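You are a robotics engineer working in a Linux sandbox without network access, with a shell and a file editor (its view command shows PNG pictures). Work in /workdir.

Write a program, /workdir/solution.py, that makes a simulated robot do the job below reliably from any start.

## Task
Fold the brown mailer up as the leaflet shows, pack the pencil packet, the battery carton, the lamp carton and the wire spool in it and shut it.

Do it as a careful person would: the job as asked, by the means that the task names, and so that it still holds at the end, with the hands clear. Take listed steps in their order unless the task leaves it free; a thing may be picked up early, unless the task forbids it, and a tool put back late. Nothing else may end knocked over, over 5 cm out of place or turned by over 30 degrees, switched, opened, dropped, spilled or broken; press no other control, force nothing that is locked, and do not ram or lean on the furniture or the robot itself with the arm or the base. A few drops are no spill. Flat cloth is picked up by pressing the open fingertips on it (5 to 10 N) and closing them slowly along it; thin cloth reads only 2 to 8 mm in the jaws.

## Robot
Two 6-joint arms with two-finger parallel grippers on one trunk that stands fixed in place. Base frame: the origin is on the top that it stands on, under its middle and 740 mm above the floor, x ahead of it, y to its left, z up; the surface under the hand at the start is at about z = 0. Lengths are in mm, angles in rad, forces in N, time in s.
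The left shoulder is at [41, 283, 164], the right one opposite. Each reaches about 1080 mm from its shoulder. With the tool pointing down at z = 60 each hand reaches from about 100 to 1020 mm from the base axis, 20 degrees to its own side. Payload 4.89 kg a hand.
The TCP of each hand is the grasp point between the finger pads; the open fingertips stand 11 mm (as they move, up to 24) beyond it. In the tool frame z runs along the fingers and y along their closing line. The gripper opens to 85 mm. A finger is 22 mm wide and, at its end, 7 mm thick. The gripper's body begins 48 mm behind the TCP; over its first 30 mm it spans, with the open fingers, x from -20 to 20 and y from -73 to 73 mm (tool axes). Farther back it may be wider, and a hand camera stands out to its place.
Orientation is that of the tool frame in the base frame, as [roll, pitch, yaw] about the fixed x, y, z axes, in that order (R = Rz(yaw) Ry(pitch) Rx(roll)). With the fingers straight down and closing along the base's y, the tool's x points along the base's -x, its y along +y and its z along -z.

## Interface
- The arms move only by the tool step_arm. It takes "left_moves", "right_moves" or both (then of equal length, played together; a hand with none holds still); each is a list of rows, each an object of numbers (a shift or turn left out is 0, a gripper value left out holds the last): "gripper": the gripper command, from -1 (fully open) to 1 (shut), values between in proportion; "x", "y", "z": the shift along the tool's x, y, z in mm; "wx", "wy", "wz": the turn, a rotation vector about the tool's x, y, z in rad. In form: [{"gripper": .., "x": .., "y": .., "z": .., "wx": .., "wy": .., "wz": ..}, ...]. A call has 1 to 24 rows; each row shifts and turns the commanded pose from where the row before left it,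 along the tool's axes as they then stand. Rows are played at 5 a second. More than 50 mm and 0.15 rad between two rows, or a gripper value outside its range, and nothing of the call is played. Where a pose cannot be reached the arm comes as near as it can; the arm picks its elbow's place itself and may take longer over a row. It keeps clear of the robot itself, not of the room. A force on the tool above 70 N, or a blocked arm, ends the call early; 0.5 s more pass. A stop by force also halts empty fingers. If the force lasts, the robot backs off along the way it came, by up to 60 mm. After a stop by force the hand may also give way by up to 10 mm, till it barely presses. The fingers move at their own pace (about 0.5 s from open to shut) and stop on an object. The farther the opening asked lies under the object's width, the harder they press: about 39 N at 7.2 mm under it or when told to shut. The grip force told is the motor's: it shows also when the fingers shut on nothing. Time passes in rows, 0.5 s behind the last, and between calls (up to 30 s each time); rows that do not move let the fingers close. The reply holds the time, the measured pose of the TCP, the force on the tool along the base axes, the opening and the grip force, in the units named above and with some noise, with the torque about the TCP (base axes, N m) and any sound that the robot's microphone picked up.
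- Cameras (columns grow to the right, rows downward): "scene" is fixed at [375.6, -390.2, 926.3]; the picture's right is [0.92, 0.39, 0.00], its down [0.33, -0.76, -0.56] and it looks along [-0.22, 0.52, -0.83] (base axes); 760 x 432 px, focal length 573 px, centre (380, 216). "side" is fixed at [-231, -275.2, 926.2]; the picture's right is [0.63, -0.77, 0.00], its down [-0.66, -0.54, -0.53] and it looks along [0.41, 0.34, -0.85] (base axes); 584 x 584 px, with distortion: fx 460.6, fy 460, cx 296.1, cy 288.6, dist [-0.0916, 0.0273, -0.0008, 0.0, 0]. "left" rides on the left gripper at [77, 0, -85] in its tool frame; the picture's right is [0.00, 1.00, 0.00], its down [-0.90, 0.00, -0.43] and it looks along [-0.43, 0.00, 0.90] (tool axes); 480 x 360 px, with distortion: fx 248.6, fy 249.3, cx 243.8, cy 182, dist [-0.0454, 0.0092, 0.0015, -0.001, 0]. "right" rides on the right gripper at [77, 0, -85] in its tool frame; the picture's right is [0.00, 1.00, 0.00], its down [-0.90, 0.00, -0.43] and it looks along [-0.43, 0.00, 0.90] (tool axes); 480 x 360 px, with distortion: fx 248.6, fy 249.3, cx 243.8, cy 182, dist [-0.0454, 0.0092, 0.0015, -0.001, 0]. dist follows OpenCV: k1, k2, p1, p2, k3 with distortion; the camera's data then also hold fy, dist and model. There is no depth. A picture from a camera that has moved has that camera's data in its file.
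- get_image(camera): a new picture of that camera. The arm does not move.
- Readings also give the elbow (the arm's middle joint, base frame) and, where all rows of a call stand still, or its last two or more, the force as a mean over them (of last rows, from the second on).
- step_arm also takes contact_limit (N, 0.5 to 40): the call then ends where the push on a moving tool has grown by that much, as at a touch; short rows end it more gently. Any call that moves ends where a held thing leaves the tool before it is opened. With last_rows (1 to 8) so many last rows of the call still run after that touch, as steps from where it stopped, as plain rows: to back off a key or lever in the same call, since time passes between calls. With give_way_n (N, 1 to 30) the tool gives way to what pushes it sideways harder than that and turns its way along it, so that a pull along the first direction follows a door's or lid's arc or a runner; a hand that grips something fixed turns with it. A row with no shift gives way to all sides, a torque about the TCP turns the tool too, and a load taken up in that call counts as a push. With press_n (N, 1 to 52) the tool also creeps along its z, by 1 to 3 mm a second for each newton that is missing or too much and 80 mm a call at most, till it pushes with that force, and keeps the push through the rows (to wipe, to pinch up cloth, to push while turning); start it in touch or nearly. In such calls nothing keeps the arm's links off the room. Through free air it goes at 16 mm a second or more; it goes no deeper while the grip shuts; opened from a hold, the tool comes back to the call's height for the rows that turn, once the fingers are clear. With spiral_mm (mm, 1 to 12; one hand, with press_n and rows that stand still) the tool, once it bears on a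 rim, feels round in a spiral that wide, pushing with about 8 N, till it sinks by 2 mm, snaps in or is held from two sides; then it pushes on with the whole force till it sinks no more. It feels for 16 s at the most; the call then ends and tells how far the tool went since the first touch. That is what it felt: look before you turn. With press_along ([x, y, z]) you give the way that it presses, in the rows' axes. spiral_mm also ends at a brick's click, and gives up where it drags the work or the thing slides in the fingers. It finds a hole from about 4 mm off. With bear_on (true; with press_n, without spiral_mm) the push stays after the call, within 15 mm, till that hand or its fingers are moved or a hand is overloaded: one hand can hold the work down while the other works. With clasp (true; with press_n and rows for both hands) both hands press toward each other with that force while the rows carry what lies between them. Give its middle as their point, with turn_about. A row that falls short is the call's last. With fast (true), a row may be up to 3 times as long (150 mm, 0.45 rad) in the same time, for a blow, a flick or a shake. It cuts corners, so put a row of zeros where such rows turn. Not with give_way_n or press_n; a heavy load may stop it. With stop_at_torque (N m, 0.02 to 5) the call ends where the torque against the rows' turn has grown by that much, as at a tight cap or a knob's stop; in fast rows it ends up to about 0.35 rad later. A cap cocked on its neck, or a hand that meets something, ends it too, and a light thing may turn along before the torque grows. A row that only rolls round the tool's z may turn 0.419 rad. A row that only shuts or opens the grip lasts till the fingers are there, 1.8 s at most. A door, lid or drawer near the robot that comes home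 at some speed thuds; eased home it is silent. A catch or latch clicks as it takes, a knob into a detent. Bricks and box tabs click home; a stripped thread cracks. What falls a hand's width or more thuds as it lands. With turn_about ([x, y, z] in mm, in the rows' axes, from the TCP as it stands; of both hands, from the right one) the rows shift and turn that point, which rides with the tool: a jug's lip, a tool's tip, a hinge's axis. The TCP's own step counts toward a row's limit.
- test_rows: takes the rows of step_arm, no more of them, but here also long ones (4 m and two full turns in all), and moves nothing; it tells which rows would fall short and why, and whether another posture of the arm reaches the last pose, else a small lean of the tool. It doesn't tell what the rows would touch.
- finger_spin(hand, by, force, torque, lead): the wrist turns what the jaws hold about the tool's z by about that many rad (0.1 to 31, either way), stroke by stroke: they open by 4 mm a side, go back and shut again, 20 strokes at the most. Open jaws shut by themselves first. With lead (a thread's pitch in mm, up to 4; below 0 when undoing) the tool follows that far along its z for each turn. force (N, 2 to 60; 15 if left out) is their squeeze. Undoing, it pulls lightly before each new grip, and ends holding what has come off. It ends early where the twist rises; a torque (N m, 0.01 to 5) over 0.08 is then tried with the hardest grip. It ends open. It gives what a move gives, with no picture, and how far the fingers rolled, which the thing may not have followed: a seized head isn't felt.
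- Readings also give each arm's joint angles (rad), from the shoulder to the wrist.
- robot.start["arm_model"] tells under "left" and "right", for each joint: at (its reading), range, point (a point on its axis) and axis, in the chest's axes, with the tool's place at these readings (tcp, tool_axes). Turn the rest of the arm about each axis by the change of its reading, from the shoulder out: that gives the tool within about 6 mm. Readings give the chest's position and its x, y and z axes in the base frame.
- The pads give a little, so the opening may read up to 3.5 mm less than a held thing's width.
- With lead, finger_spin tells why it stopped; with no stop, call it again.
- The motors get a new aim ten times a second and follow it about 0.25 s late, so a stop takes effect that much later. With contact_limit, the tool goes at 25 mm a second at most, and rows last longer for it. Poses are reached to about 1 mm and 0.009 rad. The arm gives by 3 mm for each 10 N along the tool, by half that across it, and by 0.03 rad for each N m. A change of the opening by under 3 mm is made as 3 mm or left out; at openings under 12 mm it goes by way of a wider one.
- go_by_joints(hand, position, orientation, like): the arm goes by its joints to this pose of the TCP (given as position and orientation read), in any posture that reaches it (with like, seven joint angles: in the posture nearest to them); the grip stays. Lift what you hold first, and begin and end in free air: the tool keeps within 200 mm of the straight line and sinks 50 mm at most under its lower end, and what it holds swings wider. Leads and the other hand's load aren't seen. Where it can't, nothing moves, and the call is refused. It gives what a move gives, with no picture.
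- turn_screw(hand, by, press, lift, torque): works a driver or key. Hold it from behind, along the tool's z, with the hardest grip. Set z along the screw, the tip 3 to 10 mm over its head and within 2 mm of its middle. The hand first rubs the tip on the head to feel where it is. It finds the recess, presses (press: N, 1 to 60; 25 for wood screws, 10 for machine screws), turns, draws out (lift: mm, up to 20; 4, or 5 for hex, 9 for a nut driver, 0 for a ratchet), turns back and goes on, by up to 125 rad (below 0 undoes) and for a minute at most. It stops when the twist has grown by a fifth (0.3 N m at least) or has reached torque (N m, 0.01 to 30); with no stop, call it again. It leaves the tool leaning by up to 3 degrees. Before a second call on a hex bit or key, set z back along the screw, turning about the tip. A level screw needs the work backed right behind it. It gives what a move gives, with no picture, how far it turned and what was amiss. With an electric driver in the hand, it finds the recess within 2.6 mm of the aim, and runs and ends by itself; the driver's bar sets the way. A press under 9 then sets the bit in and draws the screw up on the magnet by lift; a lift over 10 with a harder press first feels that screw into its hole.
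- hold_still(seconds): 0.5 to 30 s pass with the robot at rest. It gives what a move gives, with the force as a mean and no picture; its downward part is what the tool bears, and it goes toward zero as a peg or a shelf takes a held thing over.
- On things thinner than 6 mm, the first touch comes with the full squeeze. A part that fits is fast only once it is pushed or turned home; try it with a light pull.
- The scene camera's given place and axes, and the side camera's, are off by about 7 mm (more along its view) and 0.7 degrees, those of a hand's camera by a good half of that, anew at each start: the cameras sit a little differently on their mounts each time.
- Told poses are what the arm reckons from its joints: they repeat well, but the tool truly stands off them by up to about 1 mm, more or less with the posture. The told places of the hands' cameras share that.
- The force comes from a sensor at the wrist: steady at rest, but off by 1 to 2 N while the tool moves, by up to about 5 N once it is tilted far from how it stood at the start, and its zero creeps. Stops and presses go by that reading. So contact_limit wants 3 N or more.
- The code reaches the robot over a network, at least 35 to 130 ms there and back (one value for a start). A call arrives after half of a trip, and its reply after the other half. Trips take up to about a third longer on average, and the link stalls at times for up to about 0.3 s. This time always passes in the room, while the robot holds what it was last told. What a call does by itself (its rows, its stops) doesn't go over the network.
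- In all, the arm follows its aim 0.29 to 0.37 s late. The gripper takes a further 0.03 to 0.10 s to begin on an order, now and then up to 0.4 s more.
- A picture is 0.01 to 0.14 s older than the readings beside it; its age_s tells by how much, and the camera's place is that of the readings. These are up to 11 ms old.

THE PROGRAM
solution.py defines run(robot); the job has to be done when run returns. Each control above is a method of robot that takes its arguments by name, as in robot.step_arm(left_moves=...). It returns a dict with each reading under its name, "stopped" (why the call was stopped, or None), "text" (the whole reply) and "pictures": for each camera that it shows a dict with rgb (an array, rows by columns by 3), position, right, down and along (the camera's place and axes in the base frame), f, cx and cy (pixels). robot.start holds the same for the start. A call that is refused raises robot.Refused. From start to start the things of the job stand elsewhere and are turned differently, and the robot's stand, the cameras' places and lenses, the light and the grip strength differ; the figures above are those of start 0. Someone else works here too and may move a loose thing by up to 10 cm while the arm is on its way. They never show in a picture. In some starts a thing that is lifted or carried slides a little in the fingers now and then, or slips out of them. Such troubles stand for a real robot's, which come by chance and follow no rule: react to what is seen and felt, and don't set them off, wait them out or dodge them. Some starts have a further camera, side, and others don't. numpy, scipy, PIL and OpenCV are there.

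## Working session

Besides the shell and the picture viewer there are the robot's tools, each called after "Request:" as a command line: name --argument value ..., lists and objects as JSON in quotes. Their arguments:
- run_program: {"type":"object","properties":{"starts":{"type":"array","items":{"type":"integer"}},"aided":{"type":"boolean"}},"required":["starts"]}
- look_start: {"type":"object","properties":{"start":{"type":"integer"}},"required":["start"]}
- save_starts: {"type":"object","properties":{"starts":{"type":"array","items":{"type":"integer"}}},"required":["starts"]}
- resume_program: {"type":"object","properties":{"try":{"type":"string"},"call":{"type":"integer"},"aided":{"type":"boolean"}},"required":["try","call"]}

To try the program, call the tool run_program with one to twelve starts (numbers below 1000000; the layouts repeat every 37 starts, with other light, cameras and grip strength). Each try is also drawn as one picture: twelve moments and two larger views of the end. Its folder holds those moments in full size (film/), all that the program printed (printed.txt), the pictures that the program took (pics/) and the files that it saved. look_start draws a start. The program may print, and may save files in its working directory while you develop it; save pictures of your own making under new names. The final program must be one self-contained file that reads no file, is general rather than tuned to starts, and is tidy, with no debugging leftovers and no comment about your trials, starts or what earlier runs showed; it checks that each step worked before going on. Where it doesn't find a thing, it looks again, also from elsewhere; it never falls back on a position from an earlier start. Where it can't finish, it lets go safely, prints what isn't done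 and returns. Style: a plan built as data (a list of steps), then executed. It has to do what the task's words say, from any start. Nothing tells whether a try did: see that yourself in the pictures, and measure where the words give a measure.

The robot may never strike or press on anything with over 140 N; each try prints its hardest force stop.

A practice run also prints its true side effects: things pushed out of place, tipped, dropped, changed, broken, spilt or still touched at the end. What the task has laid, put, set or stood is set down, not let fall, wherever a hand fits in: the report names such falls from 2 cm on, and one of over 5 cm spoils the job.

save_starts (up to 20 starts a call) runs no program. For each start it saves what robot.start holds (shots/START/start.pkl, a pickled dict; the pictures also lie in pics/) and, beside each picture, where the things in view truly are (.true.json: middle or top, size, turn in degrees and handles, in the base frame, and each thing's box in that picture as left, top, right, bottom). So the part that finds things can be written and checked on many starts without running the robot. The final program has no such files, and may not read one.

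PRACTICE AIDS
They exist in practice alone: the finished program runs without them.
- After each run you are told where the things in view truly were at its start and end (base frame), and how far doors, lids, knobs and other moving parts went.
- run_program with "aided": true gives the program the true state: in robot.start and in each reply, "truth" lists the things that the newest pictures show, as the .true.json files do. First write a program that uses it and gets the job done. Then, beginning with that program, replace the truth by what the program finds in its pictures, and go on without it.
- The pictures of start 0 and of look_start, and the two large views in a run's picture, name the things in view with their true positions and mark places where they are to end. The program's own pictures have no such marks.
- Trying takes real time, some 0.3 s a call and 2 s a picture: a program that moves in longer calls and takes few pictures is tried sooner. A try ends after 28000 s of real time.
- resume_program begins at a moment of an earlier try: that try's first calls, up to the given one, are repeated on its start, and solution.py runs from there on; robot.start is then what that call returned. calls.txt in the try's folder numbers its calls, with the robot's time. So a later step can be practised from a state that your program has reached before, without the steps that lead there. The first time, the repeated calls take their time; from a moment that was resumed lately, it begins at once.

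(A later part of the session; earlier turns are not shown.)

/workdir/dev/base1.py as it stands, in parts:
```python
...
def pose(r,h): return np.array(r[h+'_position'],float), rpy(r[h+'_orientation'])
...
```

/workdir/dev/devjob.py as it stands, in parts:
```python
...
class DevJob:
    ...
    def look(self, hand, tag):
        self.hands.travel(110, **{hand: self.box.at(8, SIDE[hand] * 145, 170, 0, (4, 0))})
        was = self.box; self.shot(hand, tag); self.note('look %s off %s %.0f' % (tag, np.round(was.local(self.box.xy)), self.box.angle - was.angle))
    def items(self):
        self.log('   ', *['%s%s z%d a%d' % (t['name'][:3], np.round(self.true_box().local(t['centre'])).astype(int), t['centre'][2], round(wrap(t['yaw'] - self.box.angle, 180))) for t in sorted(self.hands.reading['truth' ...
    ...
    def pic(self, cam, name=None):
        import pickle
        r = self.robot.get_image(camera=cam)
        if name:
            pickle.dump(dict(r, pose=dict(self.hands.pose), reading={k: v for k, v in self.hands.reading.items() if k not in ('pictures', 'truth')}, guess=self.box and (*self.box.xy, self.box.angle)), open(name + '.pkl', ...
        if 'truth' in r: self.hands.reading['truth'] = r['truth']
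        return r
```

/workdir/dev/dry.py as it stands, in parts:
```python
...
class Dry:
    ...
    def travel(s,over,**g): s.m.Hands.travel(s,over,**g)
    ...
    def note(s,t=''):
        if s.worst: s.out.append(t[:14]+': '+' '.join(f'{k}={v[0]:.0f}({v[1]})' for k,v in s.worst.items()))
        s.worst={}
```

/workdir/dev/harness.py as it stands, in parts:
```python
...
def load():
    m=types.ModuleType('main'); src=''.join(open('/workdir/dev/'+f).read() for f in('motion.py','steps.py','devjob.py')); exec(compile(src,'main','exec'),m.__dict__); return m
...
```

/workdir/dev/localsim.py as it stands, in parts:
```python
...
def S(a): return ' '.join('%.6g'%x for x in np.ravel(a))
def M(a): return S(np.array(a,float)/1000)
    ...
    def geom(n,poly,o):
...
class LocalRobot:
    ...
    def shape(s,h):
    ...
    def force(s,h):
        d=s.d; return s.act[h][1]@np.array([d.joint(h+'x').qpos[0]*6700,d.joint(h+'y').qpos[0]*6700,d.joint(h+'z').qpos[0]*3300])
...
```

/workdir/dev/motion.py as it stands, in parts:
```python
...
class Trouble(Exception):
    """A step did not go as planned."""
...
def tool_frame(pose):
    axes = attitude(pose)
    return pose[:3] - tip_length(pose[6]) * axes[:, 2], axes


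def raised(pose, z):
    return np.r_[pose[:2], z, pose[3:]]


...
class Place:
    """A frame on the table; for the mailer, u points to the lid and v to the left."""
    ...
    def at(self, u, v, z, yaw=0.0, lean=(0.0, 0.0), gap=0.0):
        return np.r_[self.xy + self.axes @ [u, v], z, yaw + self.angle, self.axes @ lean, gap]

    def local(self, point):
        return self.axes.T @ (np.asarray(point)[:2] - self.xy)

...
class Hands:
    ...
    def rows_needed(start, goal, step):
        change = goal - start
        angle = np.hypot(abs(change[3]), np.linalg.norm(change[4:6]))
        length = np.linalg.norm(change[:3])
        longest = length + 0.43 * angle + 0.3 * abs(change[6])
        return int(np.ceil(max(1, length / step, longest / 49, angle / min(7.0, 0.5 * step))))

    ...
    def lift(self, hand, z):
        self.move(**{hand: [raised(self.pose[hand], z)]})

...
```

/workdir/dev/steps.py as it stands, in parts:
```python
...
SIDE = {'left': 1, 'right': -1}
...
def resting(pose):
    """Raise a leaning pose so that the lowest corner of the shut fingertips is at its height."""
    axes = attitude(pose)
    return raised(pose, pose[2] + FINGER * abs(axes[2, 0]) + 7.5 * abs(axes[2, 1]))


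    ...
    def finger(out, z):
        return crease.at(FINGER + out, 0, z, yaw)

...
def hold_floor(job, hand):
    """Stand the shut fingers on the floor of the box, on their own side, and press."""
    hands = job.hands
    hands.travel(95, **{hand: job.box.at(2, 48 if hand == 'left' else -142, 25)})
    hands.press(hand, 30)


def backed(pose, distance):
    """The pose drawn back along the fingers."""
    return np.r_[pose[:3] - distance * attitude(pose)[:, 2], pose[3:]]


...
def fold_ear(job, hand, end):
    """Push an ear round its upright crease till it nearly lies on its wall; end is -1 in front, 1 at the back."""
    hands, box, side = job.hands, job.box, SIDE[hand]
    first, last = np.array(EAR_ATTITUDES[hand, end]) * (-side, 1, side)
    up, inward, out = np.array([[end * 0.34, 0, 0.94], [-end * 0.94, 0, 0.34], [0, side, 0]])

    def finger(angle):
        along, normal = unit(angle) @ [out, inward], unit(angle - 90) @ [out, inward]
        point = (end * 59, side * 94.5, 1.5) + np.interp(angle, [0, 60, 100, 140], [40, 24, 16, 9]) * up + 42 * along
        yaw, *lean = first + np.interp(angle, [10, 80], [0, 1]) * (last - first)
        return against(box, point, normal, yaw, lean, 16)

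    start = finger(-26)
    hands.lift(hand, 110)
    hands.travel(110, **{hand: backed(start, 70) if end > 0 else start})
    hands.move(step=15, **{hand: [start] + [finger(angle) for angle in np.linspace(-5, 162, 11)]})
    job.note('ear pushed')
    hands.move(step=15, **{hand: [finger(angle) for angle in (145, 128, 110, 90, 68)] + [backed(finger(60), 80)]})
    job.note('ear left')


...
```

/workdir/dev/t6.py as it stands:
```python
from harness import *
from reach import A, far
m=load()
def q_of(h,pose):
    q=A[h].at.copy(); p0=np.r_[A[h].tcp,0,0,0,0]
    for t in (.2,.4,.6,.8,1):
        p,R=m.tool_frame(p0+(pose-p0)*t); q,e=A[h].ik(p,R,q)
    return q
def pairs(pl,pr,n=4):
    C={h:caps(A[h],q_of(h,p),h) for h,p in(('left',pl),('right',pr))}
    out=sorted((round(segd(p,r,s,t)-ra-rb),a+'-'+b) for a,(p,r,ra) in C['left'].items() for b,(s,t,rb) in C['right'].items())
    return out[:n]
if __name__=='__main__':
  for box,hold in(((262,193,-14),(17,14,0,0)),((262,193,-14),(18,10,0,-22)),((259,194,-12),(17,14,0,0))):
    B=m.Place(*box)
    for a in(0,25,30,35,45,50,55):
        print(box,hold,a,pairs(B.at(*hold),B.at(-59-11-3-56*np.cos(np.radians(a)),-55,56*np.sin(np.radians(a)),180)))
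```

```bash
cd /workdir/dev; ./mk 079_start0 rears <<'E'
hands.travel(120, left=job.box.at(0, 90, 120)); hold_floor(job, 'right'); job.look('left', 'rears'); fold_ear(job, 'left', -1)
inner=hands.move
def mv(step=45.0,touch=None,**p):
    if 'left' in p and len(p)==1:
        for g in p['left']:
            a=hands.pose['left']
            n=int(np.linalg.norm(g[:3]-a[:3])//25+1) if g[2]<109 else 1
            for q in np.linspace(a,g,n+1)[1:]:
                inner(step=step,left=[q]); job.note(str(np.r_[job.box.local(q),q[2:6]].round().astype(int)))
                if np.linalg.norm(hands.force('left'))>9: job.pic('scene','hit'); job.pic('left','hitl'); job.pic('right','hitr'); raise Trouble('hit')
    else: inner(step,touch,**p)
hands.move=mv
fold_ear(job,'left',1)
E
cat dry.py; cat t21.py; grep -n "def " localsim.py
```

```text
from t6 import *
class Dry:
    """kinematics only"""
    def __init__(s,m,box,left,right):
        s.box=box; s.hands=s; s.m=m; s.pose=dict(left=np.array(left,float),right=np.array(right,float)); s.q={h:q_of(h,s.pose[h]) for h in H}; s.worst={}; s.out=[]; s.pressing=set(); s.extra=None
    def move(s,step=45,touch=None,**paths):
        for goals in zip(*paths.values()):
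            n=max(s.m.Hands.rows_needed(s.pose[h],g,45) for h,g in zip(paths,goals)); a=dict(s.pose)
            for k in range(1,n+1):
                for h,g in zip(paths,goals):
                    s.pose[h]=a[h]+(g-a[h])*k/n; s.q[h],e=A[h].ik(*s.m.tool_frame(s.pose[h]),s.q[h])
                    if e>.003: s.worst['IK']=(-1,h)
                cl=clearance(A,s.q)
                if s.extra is not None:
                    for h in H:
                        c=caps(A[h],s.q[h],h)
                        for nm in('fore','w1','w2'):
                            p,b,r=c[nm]; t=np.clip((s.extra-p)@(b-p)/((b-p)@(b-p)),0,1); dd=np.linalg.norm(s.extra-p-t[:,None]*(b-p),axis=1).min()-r
                            if dd<cl.get('card',(1e9,))[0]: cl['card']=(dd,h[0]+':'+nm)
                for key,v in cl.items():
                    if v[0]<s.worst.get(key,(LIM[key],))[0]: s.worst[key]=v
    def travel(s,over,**g): s.m.Hands.travel(s,over,**g)
    def lift(s,h,z): s.m.Hands.lift(s,h,z)
    def grip(s,h,*a): s.pose[h]=np.r_[s.pose[h][:6],0]
    def press(s,h,*a): s.move(**{h:[s.m.resting(s.m.raised(s.pose[h],3))]}); return 0
    def opening(s,h): return 3
    def note(s,t=''):
        if s.worst: s.out.append(t[:14]+': '+' '.join(f'{k}={v[0]:.0f}({v[1]})' for k,v in s.worst.items()))
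        s.worst={}
from dry import *
import localsim; localsim.LIM.update(self=60,elbow=15,arms=60)
for att in (((0,25,0),(0,18,4)),((0,30,0),(0,20,4)),((-25,25,0),(-10,18,4)),((-40,26,0),(0,20,4)),((-25,28,-5),(0,20,4))):
  m.EAR_ATTITUDES['left',-1]=att; print(att)
  for pl in ((253,197,-13),(258,188,-16)):
    B=m.Place(*pl); j=Dry(m,B,B.at(8,145,170,0,(4,0)),B.at(2,-142,3)); m.fold_ear(j,'left',-1); print('   ',pl,j.out)
6:def mir(P): return [(u,-v) for u,v in P]
7:def rect(u0,u1,v0,v1): return [(u0,v0),(u1,v0),(u1,v1),(u0,v1)]
23:def S(a): return ' '.join('%.6g'%x for x in np.ravel(a))
24:def M(a): return S(np.array(a,float)/1000)
25:def xml(x,y,psi,kf):
27:    def geom(n,poly,o):
36:    def kids(p,o):
70:def segd(a,b,c,d):
75:def caps(arm,q,h):
82:def leaflets():
89:def leafd(P):
95:def clearance(arms,q):
97:    def put(k,v,n):
120:    def __init__(s,x,y,psi,start=0,kf=1,seed=None,err=0,check=True):
131:    def shape(s,h):
141:    def force(s,h):
143:    def tick(s,aim):
168:    def snap(s): return (s.d.time,s.d.geom_xpos.copy(),s.d.geom_xmat.copy(),dict(s.q))
169:    def angles(s): return {n:np.degrees(s.d.qpos[j.qposadr[0]]) for n,j in s.J.items()}
170:    def truth(s):
176:    def reply(s,stopped=None):
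182:    def kin(s):
197:    def step_arm(s,left_moves=None,right_moves=None,contact_limit=None):
223:    def hold_still(s,seconds):
226:    def get_image(s,camera): return dict(truth=s.truth(),pictures={},stopped=None,text='')
227:    def report(s):
230:    def save(s): return pickle.dumps(({k:v for k,v in s.__dict__.items() if k not in('J','film')}))
232:    def load(b):
234:    def draw(s,snap,at,az,el,scale=1.1,W=400,Hh=330,arms=False):
```

Request:
resume_program --try "079_start0" --call 131 --aided true

```text
start 0: the program ran to its end; ended at 268 s after 22 calls; force stops 0; side effects: kit box right side is still touched; kit box left back ear is still touched; picture: runs/080_start0/film.png
truly, at the start (base frame, mm): brown mailer middle [96.0, 219.0, 2.0], turned -126.0 degrees; pencil packet middle [222.0, -148.0, 13.0], turned -87.0 degrees; brown mailer inside top [99.0, 216.0, 3.0], turned -126.0 degrees; battery carton middle [160.0, -137.0, 14.0], turned -95.0 degrees; lamp carton middle [97.0, -159.0, 13.0], turned -84.0 degrees; wire spool middle [32.0, -142.0, 14.0], turned -90.0 degrees; mailer leaflet middle [535.0, 141.0, 133.0], turned -93.0 degrees; brown mailer left lid wing middle [307.0, 202.0, 2.0], turned to 0.0 degrees (shut 90.0, open 0.0); grey work board middle [555.0, 155.0, 700.0], turned -90.0 degrees; brown mailer tuck flap middle [311.0, 63.0, 2.0], turned to -0.0 degrees (shut 90.0, open 0.0); spindle cap middle [475.0, -131.0, 700.0], turned 90.0 degrees; locking disc middle [475.0, -73.0, 696.0], turned -90.0 degrees; brown mailer left back ear middle [240.0, 264.0, 2.0], turned to 0.0 degrees (shut 90.0, open 0.0); orange t-shirt middle [359.0, -441.0, 39.0], its own corners (two of the hem, then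 the upper outer ends) [[419.0, -417.0, 5.0], [368.0, -464.0, 5.0], [251.0, -431.0, 5.0], [334.0, -402.0, 5.0]], the middle of its top edge [343.0, -419.0, 80.0], 17% lying open; brown mailer lid middle [242.0, 113.0, 2.0], turned to -0.0 degrees (shut 90.0, open 0.0); rotor hub middle [475.0, -15.0, 701.0], turned -90.0 degrees
truly, at the end (base frame, mm): brown mailer middle [257.0, 189.0, 3.0], turned -103.0 degrees; pencil packet middle [222.0, -148.0, 13.0], turned -87.0 degrees; brown mailer inside top [261.0, 188.0, 4.0], turned -103.0 degrees; battery carton middle [160.0, -137.0, 14.0], turned -95.0 degrees; lamp carton middle [97.0, -159.0, 13.0], turned -84.0 degrees; wire spool middle [32.0, -142.0, 14.0], turned -90.0 degrees; brown mailer right outer wall middle [227.0, 63.0, 1.0], turned to 0.8 degrees (shut 90.0, open 0.0); brown mailer right wall top middle [219.0, 29.0, 1.0], turned to 1.0 degrees (shut 90.0, open 0.0); brown mailer left back ear middle [365.0, 287.0, 24.0], turned to -12.5 degrees (shut 90.0, open 0.0); brown mailer left lid wing middle [422.0, 262.0, 90.0], turned to 0.2 degrees (shut 90.0, open 0.0); brown mailer right inner wall middle [211.0, -5.0, 2.0], turned to -0.0 degrees (shut 90.0, open 0.0); brown mailer right front ear middle [190.0, 102.0, 39.0], turned to 80.3 degrees (shut 90.0, open 0.0); brown mailer right back ear middle [291.0, 80.0, 41.0], turned to 83.2 degrees (shut 90.0, open 0.0); brown mailer left outer wall middle [287.0, 316.0, 5.0], turned to 0.0 degrees (shut 90.0, open 0.0); brown mailer left wall top middle [295.0, 350.0, 5.0], turned to -0.0 degrees (shut 90.0, open 0.0); brown mailer left inner wall middle [303.0, 383.0, 6.0], turned to -0.0 degrees (shut 90.0, open 0.0)
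truly, parts that move: brown mailer left lid wing turns from 90 (shut) to 0 (open) degrees: 0 at the start, 0 to 0.2 on the way, 0.2 at the end; brown mailer tuck flap turns from 90 (shut) to 0 (open) degrees: -0 at the start, -42 to 103.3 on the way, 0.9 at the end; brown mailer left back ear turns from 90 (shut) to 0 (open) degrees: 0 at the start, -28.4 to 0.2 on the way, -12.5 at the end; brown mailer lid turns from 90 (shut) to 0 (open) degrees: -0 at the start, -60.1 to 88.4 on the way, -9.5 at the end; brown mailer left inner wall turns from 90 (shut) to 0 (open) degrees: 0 at the start, 0 to 0 on the way, -0 at the end; brown mailer left wall top turns from 90 (shut) to 0 (open) degrees: 0 at the start, 0 to 0 on the way, -0 at the end; brown mailer left outer wall turns from 90 (shut) to 0 (open) degrees: -0 at the start, -0 to -0 on the way, 0 at the end; brown mailer back wall turns from 90 (shut) to 0 (open) degrees: -0 at the start, -0 to 147.9 on the way, 63.5 at the end
```

```bash
cd /workdir; dev/T 18 . 190; ls runs/080*
```

```text
== 080_start0
246.5 look rears off [-1. -0.] 0 (258 189 2|-14) rwt=1 rfe=80 rbe=83 bw=64 fw=71 lbe=-10 L[0 0 1] R[-1 -2 29] 
254.2 ear pushed (259 189 2|-14) lfe=162 rwt=1 rbe=83 rfe=80 fw=71 bw=64 L[0 1 1] R[-1 -2 29] 
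257.3 ear left (259 190 2|-14) rwt=1 rbe=83 rfe=80 lfe=83 lbe=-10 L[-1 0 1] R[0 -2 29] 
258.3 [-10 134 110 -14 23 -3] (259 190 2|-14) rwt=1 rbe=83 rfe=80 lfe=83 lbe=-10 L[-1 0 1] R[0 -2 29] 
259.2 [-10 134 110 -14 23 -3] (259 190 2|-14) rwt=1 rbe=83 rfe=80 lfe=83 lbe=-10 L[-1 0 1] R[0 -2 29] 
263.0 [92 156 110 -104 -5 30] (259 190 2|-14) rwt=1 rbe=83 rfe=80 lbe=-10 bw=64 L[0 1 -1] R[-1 -2 30] 
263.9 [92 156 87 -104 -5 30] (259 190 2|-14) rwt=1 rbe=83 rfe=80 lbe=-10 L[0 1 -1] R[0 -2 29] 
265.1 [97 145 67 -104 -5 30] (259 190 2|-14) rwt=1 rbe=83 rfe=80 lbe=-10 L[0 1 -1] R[0 -2 29] 
266.2 [102 135 47 -104 -5 30] (259 190 2|-14) rwt=1 lbe=-10 rbe=83 rfe=80 L[0 1 -1] R[0 -2 29] 
267.4 [106 124 27 -104 -5 30] (257 189 3|-13 t1) row=1 rwt=1 lbe=-12 rfe=80 rbe=83 L[18 14 20] R[-1 -4 30] 
TROUBLE hit ["left joints allow a turn about the tool's z of: [0.698, -5.236]"]
267.4 trouble (257 189 3|-13 t1) row=1 rwt=1 lbe=-12 rfe=80 rbe=83 L[18 14 20] R[-1 -4 30] 
138_l_rears.pkl
calls.txt
film
film.png
hit.pkl
hitl.pkl
hitr.pkl
log.txt
pics
printed.txt
solution.py
```

```bash
cd /workdir; cat dev/mont.py; python3 dev/mont.py 2 runs/080_start0/hit.pkl runs/080_start0/hitr.pkl runs/080_start0/138_l_rears.pkl runs/080_start0/hitl.pkl; sed -n 1,24p dev/localsim.py
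```

```text
import sys,pickle,cv2,numpy as np
fs=sys.argv[2:]; cols=int(sys.argv[1]); ims=[]
for f in fs:
    r=pickle.load(open(f,'rb')); c=list(r['pictures'].values())[0]; im=c['rgb'][:,:,::-1].copy(); cv2.putText(im,f.split('runs/')[-1][4:-4],(3,14),0,.45,(0,0,255)); ims.append(im)
while len(ims)%cols: ims.append(ims[0]*0)
cv2.imwrite('/workdir/tmp/a.png',np.vstack([np.hstack(ims[i:i+cols]) for i in range(0,len(ims),cols)]))
import numpy as np, mujoco, pickle, cv2, json, glob
from scipy.spatial.transform import Rotation as Rot
from scipy.spatial import ConvexHull
from kin import Arm, rv
H=('left','right')
def mir(P): return [(u,-v) for u,v in P]
def rect(u0,u1,v0,v1): return [(u0,v0),(u1,v0),(u1,v1),(u0,v1)]
FE=[(-62,94.5),(-62,146),(-64,148),(-103,148),(-116,124),(-117.5,94.5)]
BE=[(63,95),(63,146),(65,148.5),(105,148.5),(118.5,125),(120,95)]
WG=[(125.5,87),(128,98),(141,115),(158,129),(175,139.5),(211,139.5),(230,87)]
# name,parent,hinge point,axis,polygon,length
PAN=[('front wall','base',(-59,0),(0,1),rect(-119.5,-59,-93,93),186),
     ('back wall','base',(59.3,0),(0,-1),rect(59.3,122.4,-93.5,93.5),187),
     ('lid','back wall',(122.4,0),(0,-1),rect(122.4,237,-87,87),172),
     ('tuck flap','lid',(237,0),(0,-1),[(237,-80),(270,-80),(284,-74),(291,-58),(291,58),(284,74),(270,80),(237,80)],160)]
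for n,s in (('left',1),('right',-1)):
    f=(lambda P:P) if s>0 else mir
    PAN+=[(n+' front ear','front wall',(-90,s*94.5),(s,0),f(FE),56),(n+' back ear','back wall',(91,s*95),(s,0),f(BE),56),
      (n+' lid wing','lid',(178,s*87),(s,0),f(WG),105),(n+' outer wall','base',(0,s*98.2),(s,0),f(rect(-60,60,98.2,161)),118),
      (n+' wall top',n+' outer wall',(0,s*161),(s,0),f(rect(-56,56,161,168.5)),112),
      (n+' inner wall',n+' wall top',(0,s*168.5),(s,0),f([(-56,168.5),(56,168.5),(54,228.5),(-54,228.5)]),112)]
ITEMS={'pencil packet':((94,32,17),(215,-165),-87,.03),'battery carton':((53,30,19),(153,-153),-95,.045),'lamp carton':((60,36,18),(90,-175),-84,.015),'wire spool':((40,40,19),(25,-157),-90,.02)}
def S(a): return ' '.join('%.6g'%x for x in np.ravel(a))
def M(a): return S(np.array(a,float)/1000)Traceback (most recent call last):
  File "/workdir/dev/mont.py", line 6, in <module>
    cv2.imwrite('/workdir/tmp/a.png',np.vstack([np.hstack(ims[i:i+cols]) for i in range(0,len(ims),cols)]))
                                                ~~~~~~~~~^^^^^^^^^^^^^^^
    return _nx.concatenate(arrs, 1, dtype=dtype, casting=casting)
           ~~~~~~~~~~~~~~~^^^^^^^^^^^^^^^^^^^^^^^^^^^^^^^^^^^^^^^
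ValueError: all the input array dimensions except for the concatenation axis must match exactly, but along dimension 0, the array at index 0 has size 432 and the array at index 1 has size 360
```

View /workdir/tmp/a.png

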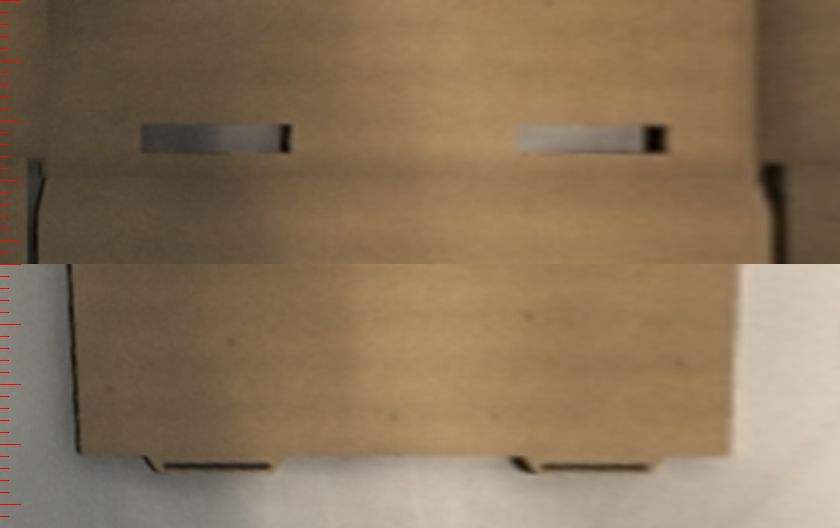

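```bash
cd /workdir; sed -i "s/im=c\['rgb'\]\[:,:,::-1\].copy();/im=c['rgb'][:,:,::-1].copy(); im=im if im.shape[:2]==(360,480) else im[36:396,140:620].copy() if im.shape[0]==432 else cv2.resize(im,(480,360));/" dev/mont.py; python3 dev/mont.py 2 runs/080_start0/hit.pkl runs/080_start0/hitr.pkl runs/080_start0/138_l_rears.pkl runs/080_start0/hitl.pkl
```

```text
(no output)
```

View /workdir/tmp/a.png

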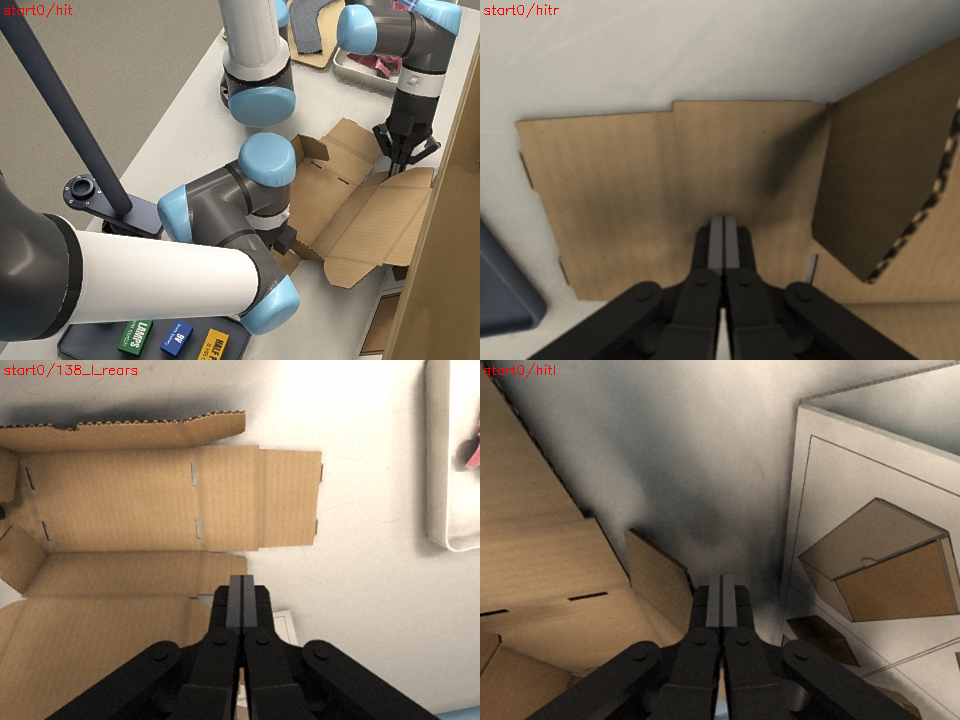

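```bash
cd /workdir/dev; sed -n 25,69p localsim.py | cut -c1-260; sed -n 119,142p localsim.py | cut -c1-260; cat t6.py
```

```text
def xml(x,y,psi,kf):
    assets=[]
    def geom(n,poly,o):
        V=[(u-o[0],v-o[1],z) for u,v in poly for z in (-1.5,1.5)]
        area=ConvexHull(np.array(poly)).volume
        P=np.array(poly)
        if len(poly)==4 and abs(np.ptp(P[:,0])*np.ptp(P[:,1])-area)<1:
            c=P.mean(0)-o; g=f'type="box" pos="{M([c[0],c[1],0])}" size="{M([np.ptp(P[:,0])/2,np.ptp(P[:,1])/2,1.5])}"'
        else:
            assets.append(f'<mesh name="{n}" vertex="{M(V)}"/>'); g=f'type="mesh" mesh="{n}"'
        return f'<geom name="{n}" {g} mass="{area*0.46e-6}" rgba=".75 .58 .36 1" contype="1" conaffinity="7"/>'
    def kids(p,o):
        t=''
        for n,par,h,a,poly,L in PAN:
            if par==p:
                k=0.38*L/1000*kf
                t+=f'<body name="{n}" pos="{M([h[0]-o[0],h[1]-o[1],0])}"><joint name="{n}" axis="{a[0]} {a[1]} 0" stiffness="{k}" damping="{k*0.03}" frictionloss="{k*0.175}" solreffriction="0.004 1" solimpfriction="0.999 0.9999 0.001" armature="2e-5" range="-1
        return t
    q=Rot.from_rotvec([0,0,np.radians(psi)]).as_quat()[[3,0,1,2]]
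    card=f'<body name="base" pos="{M([x,y,1.5])}" quat="{S(q)}"><freejoint/>'+geom('base',rect(-59,59.3,-98.2,98.2),np.zeros(2))+kids('base',(0,0))+'</body>'
    g='';eq='';act=''
    assets.append('<mesh name="palm" vertex="%s"/>'%M([(sx*15,sy*yy,z) for sx in(1,-1) for sy in(1,-1) for yy,z in((36,-98),(42,-80),(26,-50),(10,-47))]))
    for i,h in enumerate(H):
        c=f'contype="{8<<i}" conaffinity="1" priority="1" friction="0.7" rgba="{.25+.2*i} .25 {.45-.2*i} 1" mass="0.02"'
        fing=''
        for s,sn in((1,'a'),(-1,'b')):
            fing+=f'<body name="{h}{sn}" gravcomp="1"><joint name="{h}{sn}" type="slide" axis="0 {s} 0" range="0 0.0426" armature="0.3" damping="60"/>'
            for gn,sz in(('pad',(11,3.75,18.75)),('brk',(8,3,17)),('fol',(14,14,6))): fing+=f'<geom name="{h} {gn}{sn}" type="box" size="{M(sz)}" {c}/>'
            fing+='</body>'
            for gn,sz in(('lnk',(19,6,33)),('cpl',(12,6.5,28))): fing+=f'<geom name="{h} {gn}{sn}" type="box" size="{M(sz)}" {c}/>'
        g+=f'''<body name="{h}m" mocap="true" pos="0 0 {1+i}"/><body name="{h}f" pos="0 0 {1+i}" gravcomp="1"><freejoint/><inertial pos="0 0 0" mass="20" diaginertia="1 1 1"/>
<body name="{h}g" gravcomp="1"><joint name="{h}x" type="slide" axis="1 0 0" stiffness="6700" damping="150" armature="0.5"/><joint name="{h}y" type="slide" axis="0 1 0" stiffness="6700" damping="150" armature="0.5"/><joint name="{h}z" type="slide" axis="0 0 1" 
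<geom name="{h} body" type="cylinder" size="0.038 0.03" pos="0 0 -0.125" {c}/><geom name="{h} wrist" type="cylinder" size="0.04 0.07" pos="0 0 -0.22" {c}/><geom name="{h} palm" type="mesh" mesh="palm" {c}/>
<geom name="{h} rear" type="box" size="0.0125 0.018 0.021" pos="-0.0425 0 -0.101" {c}/><geom name="{h} cam" type="box" size="0.014 0.018 0.013" pos="0.081 0 -0.096" euler="0 -25 0" {c}/><geom name="{h} stalk" type="box" size="0.02 0.005 0.005" pos="0.053 0 -0.
        eq+=f'<weld body1="{h}m" body2="{h}f" solref="0.01 1" solimp="0.99 0.999 0.001"/><joint joint1="{h}a" joint2="{h}b" solref="0.004 1"/>'
        act+=f'<position name="{h}" joint="{h}a" kp="21600" forcerange="-78 78"/>'
    for n,s in(('left',1),('right',-1)):
        eq+=f'<joint name="{n}0" joint1="{n} outer wall" polycoef="1.5708 0 0 0 0" active="false" solref="0.02 1"/><joint name="{n}1" joint1="{n} wall top" polycoef="1.5708 0 0 0 0" active="false" solref="0.02 1"/><joint name="{n}2" joint1="{n} inner wall" pol
    it=''
    for n,(sz,p,yaw,m) in ITEMS.items():
        sh=f'type="cylinder" size="0.02 0.0095"' if 'spool' in n else f'type="box" size="{M(np.array(sz)/2)}"'
        it+=f'<body name="{n}" pos="{M([p[0],p[1],sz[2]/2])}" euler="0 0 {yaw}"><freejoint/><geom name="{n}" {sh} mass="{m}" condim="4" contype="1" conaffinity="7" rgba=".2 .6 .3 1"/></body>'
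    return f'''<mujoco><option timestep="0.001" integrator="implicitfast" cone="elliptic" impratio="20" noslip_iterations="0"><flag midphase="disable" multiccd="enable"/></option>
<default><geom friction="0.42" solref="0.004 1" solimp="0.99 0.999 0.0005"/></default><asset>{''.join(assets)}</asset>
<worldbody><geom name="table" type="plane" size="1 1 1" contype="2" conaffinity="24"/>{card}{g}{it}</worldbody><equality>{eq}</equality><actuator>{act}</actuator></mujoco>'''
    Refused=Refused
    def __init__(s,x,y,psi,start=0,kf=1,seed=None,err=0,check=True):
        s.m=m=mujoco.MjModel.from_xml_string(xml(x,y,psi,kf)); s.d=d=mujoco.MjData(m); s.check=check
        st=pickle.load(open(f'/workdir/shots/{start}/start.pkl','rb')); s.rng=np.random.default_rng(seed)
        s.arms={h:Arm(st['arm_model'][h]) for h in H}; s.q={h:s.arms[h].at.copy() for h in H}
        s.cmd={h:(np.array(st[h+'_position']),Rot.from_euler('xyz',st[h+'_orientation']).as_matrix()) for h in H}
        s.act={h:s.cmd[h] for h in H}; s.gap={h:85.2 for h in H}; s.gapa=dict(s.gap); s.err=err; s.off={h:s.rng.uniform(-1,1,3)*err for h in H}
        s.J={n:m.joint(n) for n,*_ in PAN}; s.adr=np.array([j.qposadr[0] for j in s.J.values()]); s.smax=np.zeros(len(PAN)); s.k=np.array([j.stiffness[0] for j in s.J.values()]); s.broken=np.zeros(len(PAN),bool); s.frames=[]; s.touch={}; s.worst={}; s.sound=[]
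        for h in H:
            a=m.body(h+'f').jntadr[0]; a=m.jnt_qposadr[a]; d.qpos[a:a+3]=(s.cmd[h][0]+s.off[h])/1000; d.qpos[a+3:a+7]=Rot.from_matrix(s.cmd[h][1]).as_quat()[[3,0,1,2]]
            d.joint(h+'a').qpos=d.joint(h+'b').qpos=0.0426
        s.w0={h:-1 for h in H}; s.tick(s.cmd); s.start=s.reply(); s.start['arm_model']=st['arm_model']; s.start['pictures']={}
    def shape(s,h):
        w=s.d.joint(h+'a').qpos[0]*2000
        if abs(w-s.w0[h])<0.05: return
        s.w0[h]=w; m=s.m; dy=37-(85.4-w)/2; jz=-77.8+np.sqrt(57.5**2-dy*dy); tip=jz+44.5; jy=13.2+dy
        an=np.radians(-7+46*(85.4-w)/85.4); top=np.array([30.6+31.8*np.cos(an),-83.8+31.8*np.sin(an)])
        for sg,n in((1,'a'),(-1,'b')):
            for g,p in(('pad',(3.75,tip-18.75)),('brk',(10.3,tip-21)),('fol',(16,jz-2))): m.geom(f'{h} {g}{n}').pos=np.array([0,sg*p[0],p[1]])/1000
            for g,a,b in(('lnk',np.array([13.2,-77.8]),np.array([jy,jz])),('cpl',top,np.array([jy+18,jz-6.5]))):
                c=(a+b)/2; t=-sg*np.arctan2(*(b-a)); G=m.geom(f'{h} {g}{n}'); G.pos=np.array([0,sg*c[0],c[1]])/1000; G.quat=[np.cos(t/2),np.sin(t/2),0,0]
        m.geom_sameframe[:]=0
    def force(s,h):
        d=s.d; return s.act[h][1]@np.array([d.joint(h+'x').qpos[0]*6700,d.joint(h+'y').qpos[0]*6700,d.joint(h+'z').qpos[0]*3300])
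from harness import *
from reach import A, far
m=load()
def q_of(h,pose):
    q=A[h].at.copy(); p0=np.r_[A[h].tcp,0,0,0,0]
    for t in (.2,.4,.6,.8,1):
        p,R=m.tool_frame(p0+(pose-p0)*t); q,e=A[h].ik(p,R,q)
    return q
def pairs(pl,pr,n=4):
    C={h:caps(A[h],q_of(h,p),h) for h,p in(('left',pl),('right',pr))}
    out=sorted((round(segd(p,r,s,t)-ra-rb),a+'-'+b) for a,(p,r,ra) in C['left'].items() for b,(s,t,rb) in C['right'].items())
    return out[:n]
if __name__=='__main__':
  for box,hold in(((262,193,-14),(17,14,0,0)),((262,193,-14),(18,10,0,-22)),((259,194,-12),(17,14,0,0))):
    B=m.Place(*box)
    for a in(0,25,30,35,45,50,55):
        print(box,hold,a,pairs(B.at(*hold),B.at(-59-11-3-56*np.cos(np.radians(a)),-55,56*np.sin(np.radians(a)),180)))
```

```bash
cd /workdir/dev; cat harness.py | cut -c1-200; cat > gap.py <<'E'
import numpy as np, mujoco, localsim, types
from scipy.spatial.transform import Rotation as Rot
from harness import load
m=load()
Sim=[v for v in vars(localsim).values() if isinstance(v,type) and hasattr(v,'step_arm')][0]
sim=Sim(0,0,0,check=False); M,D=sim.m,sim.d
AB={''.join(w[0] for w in n.split()):n for n,*_ in localsim.PAN}
PG={a:M.geom(n).id for a,n in AB.items()}
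HG={h:[i for i in range(M.ngeom) if M.geom(i).name.startswith(h+' ') and M.geom(i).name not in AB.values()] for h in('left','right')}
def state(**f):
    for a,n in AB.items(): D.qpos[sim.J[n].qposadr[0]]=np.radians(f.get(a,0))
def dist(h,pose):
    p,R=m.tool_frame(pose); a=M.jnt_qposadr[M.body(h+'f').jntadr[0]]
    D.qpos[a:a+3]=p/1000; D.qpos[a+3:a+7]=Rot.from_matrix(R).as_quat()[[3,0,1,2]]; D.joint(h+'a').qpos=D.joint(h+'b').qpos=pose[6]/2000
    for k in 'xyz': D.joint(h+k).qpos=0
    sim.shape(h); mujoco.mj_kinematics(M,D); out={}
    for a,g in PG.items():
        for k in HG[h]:
            d=mujoco.mj_geomDistance(M,D,g,k,0.03,None)*1000
            if d<out.get(a,(29,))[0]: out[a]=(d,M.geom(k).name.split()[1])
    return out
class Probe(m.Hands):
    """Runs a step with the card frozen; prints the small clearances of each move."""
    def __init__(s,left,right,limit=7,only=None):
        s.pose=dict(left=left,right=right); s.hands=s; s.box=m.Place(0,0,0); s.pressing=set(); s.limit=limit; s.n=0; s.only=only; s.clicks=0; s.strength=dict(left=30,right=30); s.after={}
    def move(s,step=45,touch=None,**paths):
        s.n+=1; w={}
        for i,goals in enumerate(zip(*paths.values())):
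            for h,g in zip(paths,goals):
                a=s.pose[h]; n=3*s.rows_needed(a,g,12)
                if not s.only or s.n in s.only:
                  for q in np.linspace(a,g,n+1)[1:]:
                    for k,v in dist(h,q).items():
                        if v[0]<w.get(k,(s.limit,))[0]: w[k]=(*v,i)
                s.pose[h]=g
        if w: print('  move',s.n,' '.join(f'{k}:{v[0]:.0f}({v[1]}@{v[2]})' for k,v in w.items()))
    def press(s,h,*a): s.move(**{h:[m.resting(m.raised(s.pose[h],3))]}); return 0
    def grip(s,h,*a): pass
    def note(s,t=''):
        if t in s.after: state(**s.after[t])
B=m.Place(0,0,0)
E
cat > g1.py <<'E'
from gap import *
for bw,fw,be,fe in((64,71,-10,-16),(60,67,-13,-19)):
  for hand in('right','left'):
    for end in(-1,1):
        h=hand[0]; S=dict(bw=bw,fw=fw,l=-10,lbe=be,rbe=be,lfe=fe,rfe=fe)
        if hand=='left': S.update(rbe=83,rfe=81)
        if end>0: S[h+'fe']=82
        state(**S); print(hand,end,S if 0 else '')
        j=Probe(B.at(8,145,170),B.at(8,-145,170),only=(1,2,4)); j.after={'ear pushed':{**S,h+('be' if end>0 else 'fe'):172}}
        if end>0: j.pose[hand]=B.at(-10,m.SIDE[hand]*134,110)
        j.only=(1,2); m.fold_ear(j,hand,end)
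        j=Probe(B.at(8,145,170),B.at(8,-145,170)); 
E
python3 - <<'E'
s=open('/workdir/dev/steps.py').read()
old=s[s.index("    start = finger(-26)\n"):s.index("    job.note('ear pushed')\n    hands.move(step=15, **{hand: [finger(angle) for angle in (145")]
new='''    start = finger(-26)
    hands.lift(hand, 110)
    hands.travel(110, **{hand: backed(start, 70) if end > 0 else start})
    hands.move(step=15, **{hand: [start]})
    hands.move(step=15, **{hand: [finger(angle) for angle in np.linspace(-5, 162, 11)]})
'''
open('/workdir/dev/steps.py','w').write(s.replace(old,new))
E
sed -i 's/j.only=(1,2)/j.only=(1,2,3)/' g1.py; python3 g1.py
```

```text
import sys,time,os; sys.path.insert(0,'/workdir/dev')
from localsim import *
import types
np.set_printoptions(precision=1,suppress=True,linewidth=200)
def load():
    m=types.ModuleType('main'); src=''.join(open('/workdir/dev/'+f).read() for f in('motion.py','steps.py','devjob.py')); exec(compile(src,'main','exec'),m.__dict__); return m
def sheet(r,times=None,n=12,az=-90,el=8,at=None,scale=.9,cols=4,name='a',arms=False,t0=0,t1=1e9,W=400,Hh=330):
    F=[f for f in r.film if t0<=f[0]<=t1]; T=np.array([f[0] for f in F])
    if times is None: times=np.linspace(T[0],T[-1],n)
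    ims=[]
    for t in times:
        f=F[np.argmin(abs(T-t))]; c=f[1][r.m.geom('base').id]*1000+np.array(at if at is not None else [60,0,120.])
        for a,e in zip(np.atleast_1d(az),np.atleast_1d(el)): ims.append(r.draw(f,c,a,e,scale,W,Hh,arms=arms))
    while len(ims)%cols: ims.append(ims[0]*0)
    cv2.imwrite(f'/workdir/tmp/{name}.png',np.vstack([np.hstack(ims[i:i+cols]) for i in range(0,len(ims),cols)]))
def store(name,r,job): pickle.dump((r.save(),job.hands.pose,(*job.box.xy,job.box.angle)),open(f'/workdir/tmp/{name}.st','wb'))
def restore(m,name):
    b,pose,box=pickle.load(open(f'/workdir/tmp/{name}.st','rb')); r=LocalRobot.load(b); job=m.DevJob(r); job.hands.pose=pose; job.box=m.Place(*box); r.film=[]; r.report(); return r,job
right -1 
  move 2 rfe:0(pada@2)
  move 3 rfe:4(brkb@0)
right 1 
  move 3 rlw:0(padb@0) rbe:-2(brka@0)
left -1 
  move 2 lfe:-6(padb@2) fw:-0(folb@2)
  move 3 fw:-0(folb@0) lfe:-6(padb@0)
left 1 
  move 3 lbe:-3(brkb@0) llw:0(pada@0)
right -1 
  move 2 rfe:-1(brkb@2)
  move 3 rfe:-1(brkb@0)
right 1 
  move 3 rlw:0(padb@0) rbe:-6(brka@0)
left -1 
  move 2 lfe:-8(padb@2) fw:-0(folb@2)
  move 3 fw:-0(folb@0) lfe:-8(padb@0)
left 1 
  move 3 llw:0(pada@0) lbe:-7(brkb@0) bw:0(padb@0)
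```

```bash
cd /workdir/dev; python3 - <<'E'
s=open('gap.py').read()
a=s.index("    for a,g in PG.items():"); b=s.index("    return out\n")
s=s[:a]+'''    P=np.concatenate([(D.geom_xpos[k]*1000+PT[k]@D.geom_xmat[k].reshape(3,3).T) for k in HG[h]]); own=np.concatenate([[k]*len(PT[k]) for k in HG[h]])
    for a,(body,o,eq) in PL.items():
        L=(P-D.xpos[body]*1000)@D.xmat[body].reshape(3,3); dz=abs(L[:,2])-1.5; dp=((L[:,:2]+o)@eq[:,:2].T+eq[:,2]).max(1)
        d=np.where((dz<0)&(dp<0),np.maximum(dz,dp),np.hypot(np.maximum(dz,0),np.maximum(dp,0))); i=d.argmin(); out[a]=(d[i],M.geom(own[i]).name.split()[1])
'''+s[b:]
s=s.replace("def state(",'''from scipy.spatial import ConvexHull
PL={''.join(w[0] for w in n.split()):(M.body(n).id,np.array(h),ConvexHull(np.array(poly)).equations) for n,p,h,a,poly,L in localsim.PAN}
def pts(k):
    g=M.geom(k); z=g.size*1000
    if g.type==mujoco.mjtGeom.mjGEOM_CYLINDER: return np.array([(z[0]*np.cos(a),z[0]*np.sin(a),h) for a in np.arange(0,6.28,.15) for h in np.arange(-z[1],z[1]+1,6)])
    if g.type==mujoco.mjtGeom.mjGEOM_MESH:
        i=g.dataid[0]; V=M.mesh_vert[M.mesh_vertadr[i]:][:M.mesh_vertnum[i]]*1000.; return np.concatenate([np.linspace(a,b,12) for a in V for b in V])
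    G=np.stack(np.meshgrid(*[np.linspace(-x,x,int(x/1.6)+2) for x in z]),-1).reshape(-1,3); return G[(abs(abs(G)-z)<1e-6).any(1)]
PT={k:pts(k) for h in HG for k in HG[h]}
def state(''')
open('gap.py','w').write(s)
E
python3 g1.py
```

```text
right -1 
  move 2 rfe:4(brkb@2)
  move 3 rfe:4(brkb@0)
right 1 
  move 3 rlw:3(lnkb@0) rbe:-1(brka@0)
left -1 
  move 2 lfe:-1(padb@2) fw:-0(folb@2)
  move 3 fw:-0(folb@0) lfe:-1(padb@0)
left 1 
  move 3 lbe:-1(brkb@0) llw:4(lnka@0)
right -1 
  move 2 rfe:-0(brkb@2)
  move 3 rfe:-0(brkb@0)
right 1 
  move 3 rbe:-1(brka@0) rlw:4(folb@0)
left -1 
  move 2 lfe:-1(padb@2) fw:-0(folb@2)
  move 3 fw:-0(folb@0) lfe:-1(brka@0)
left 1 
  move 3 lbe:-1(brkb@0) llw:4(fola@0)
```

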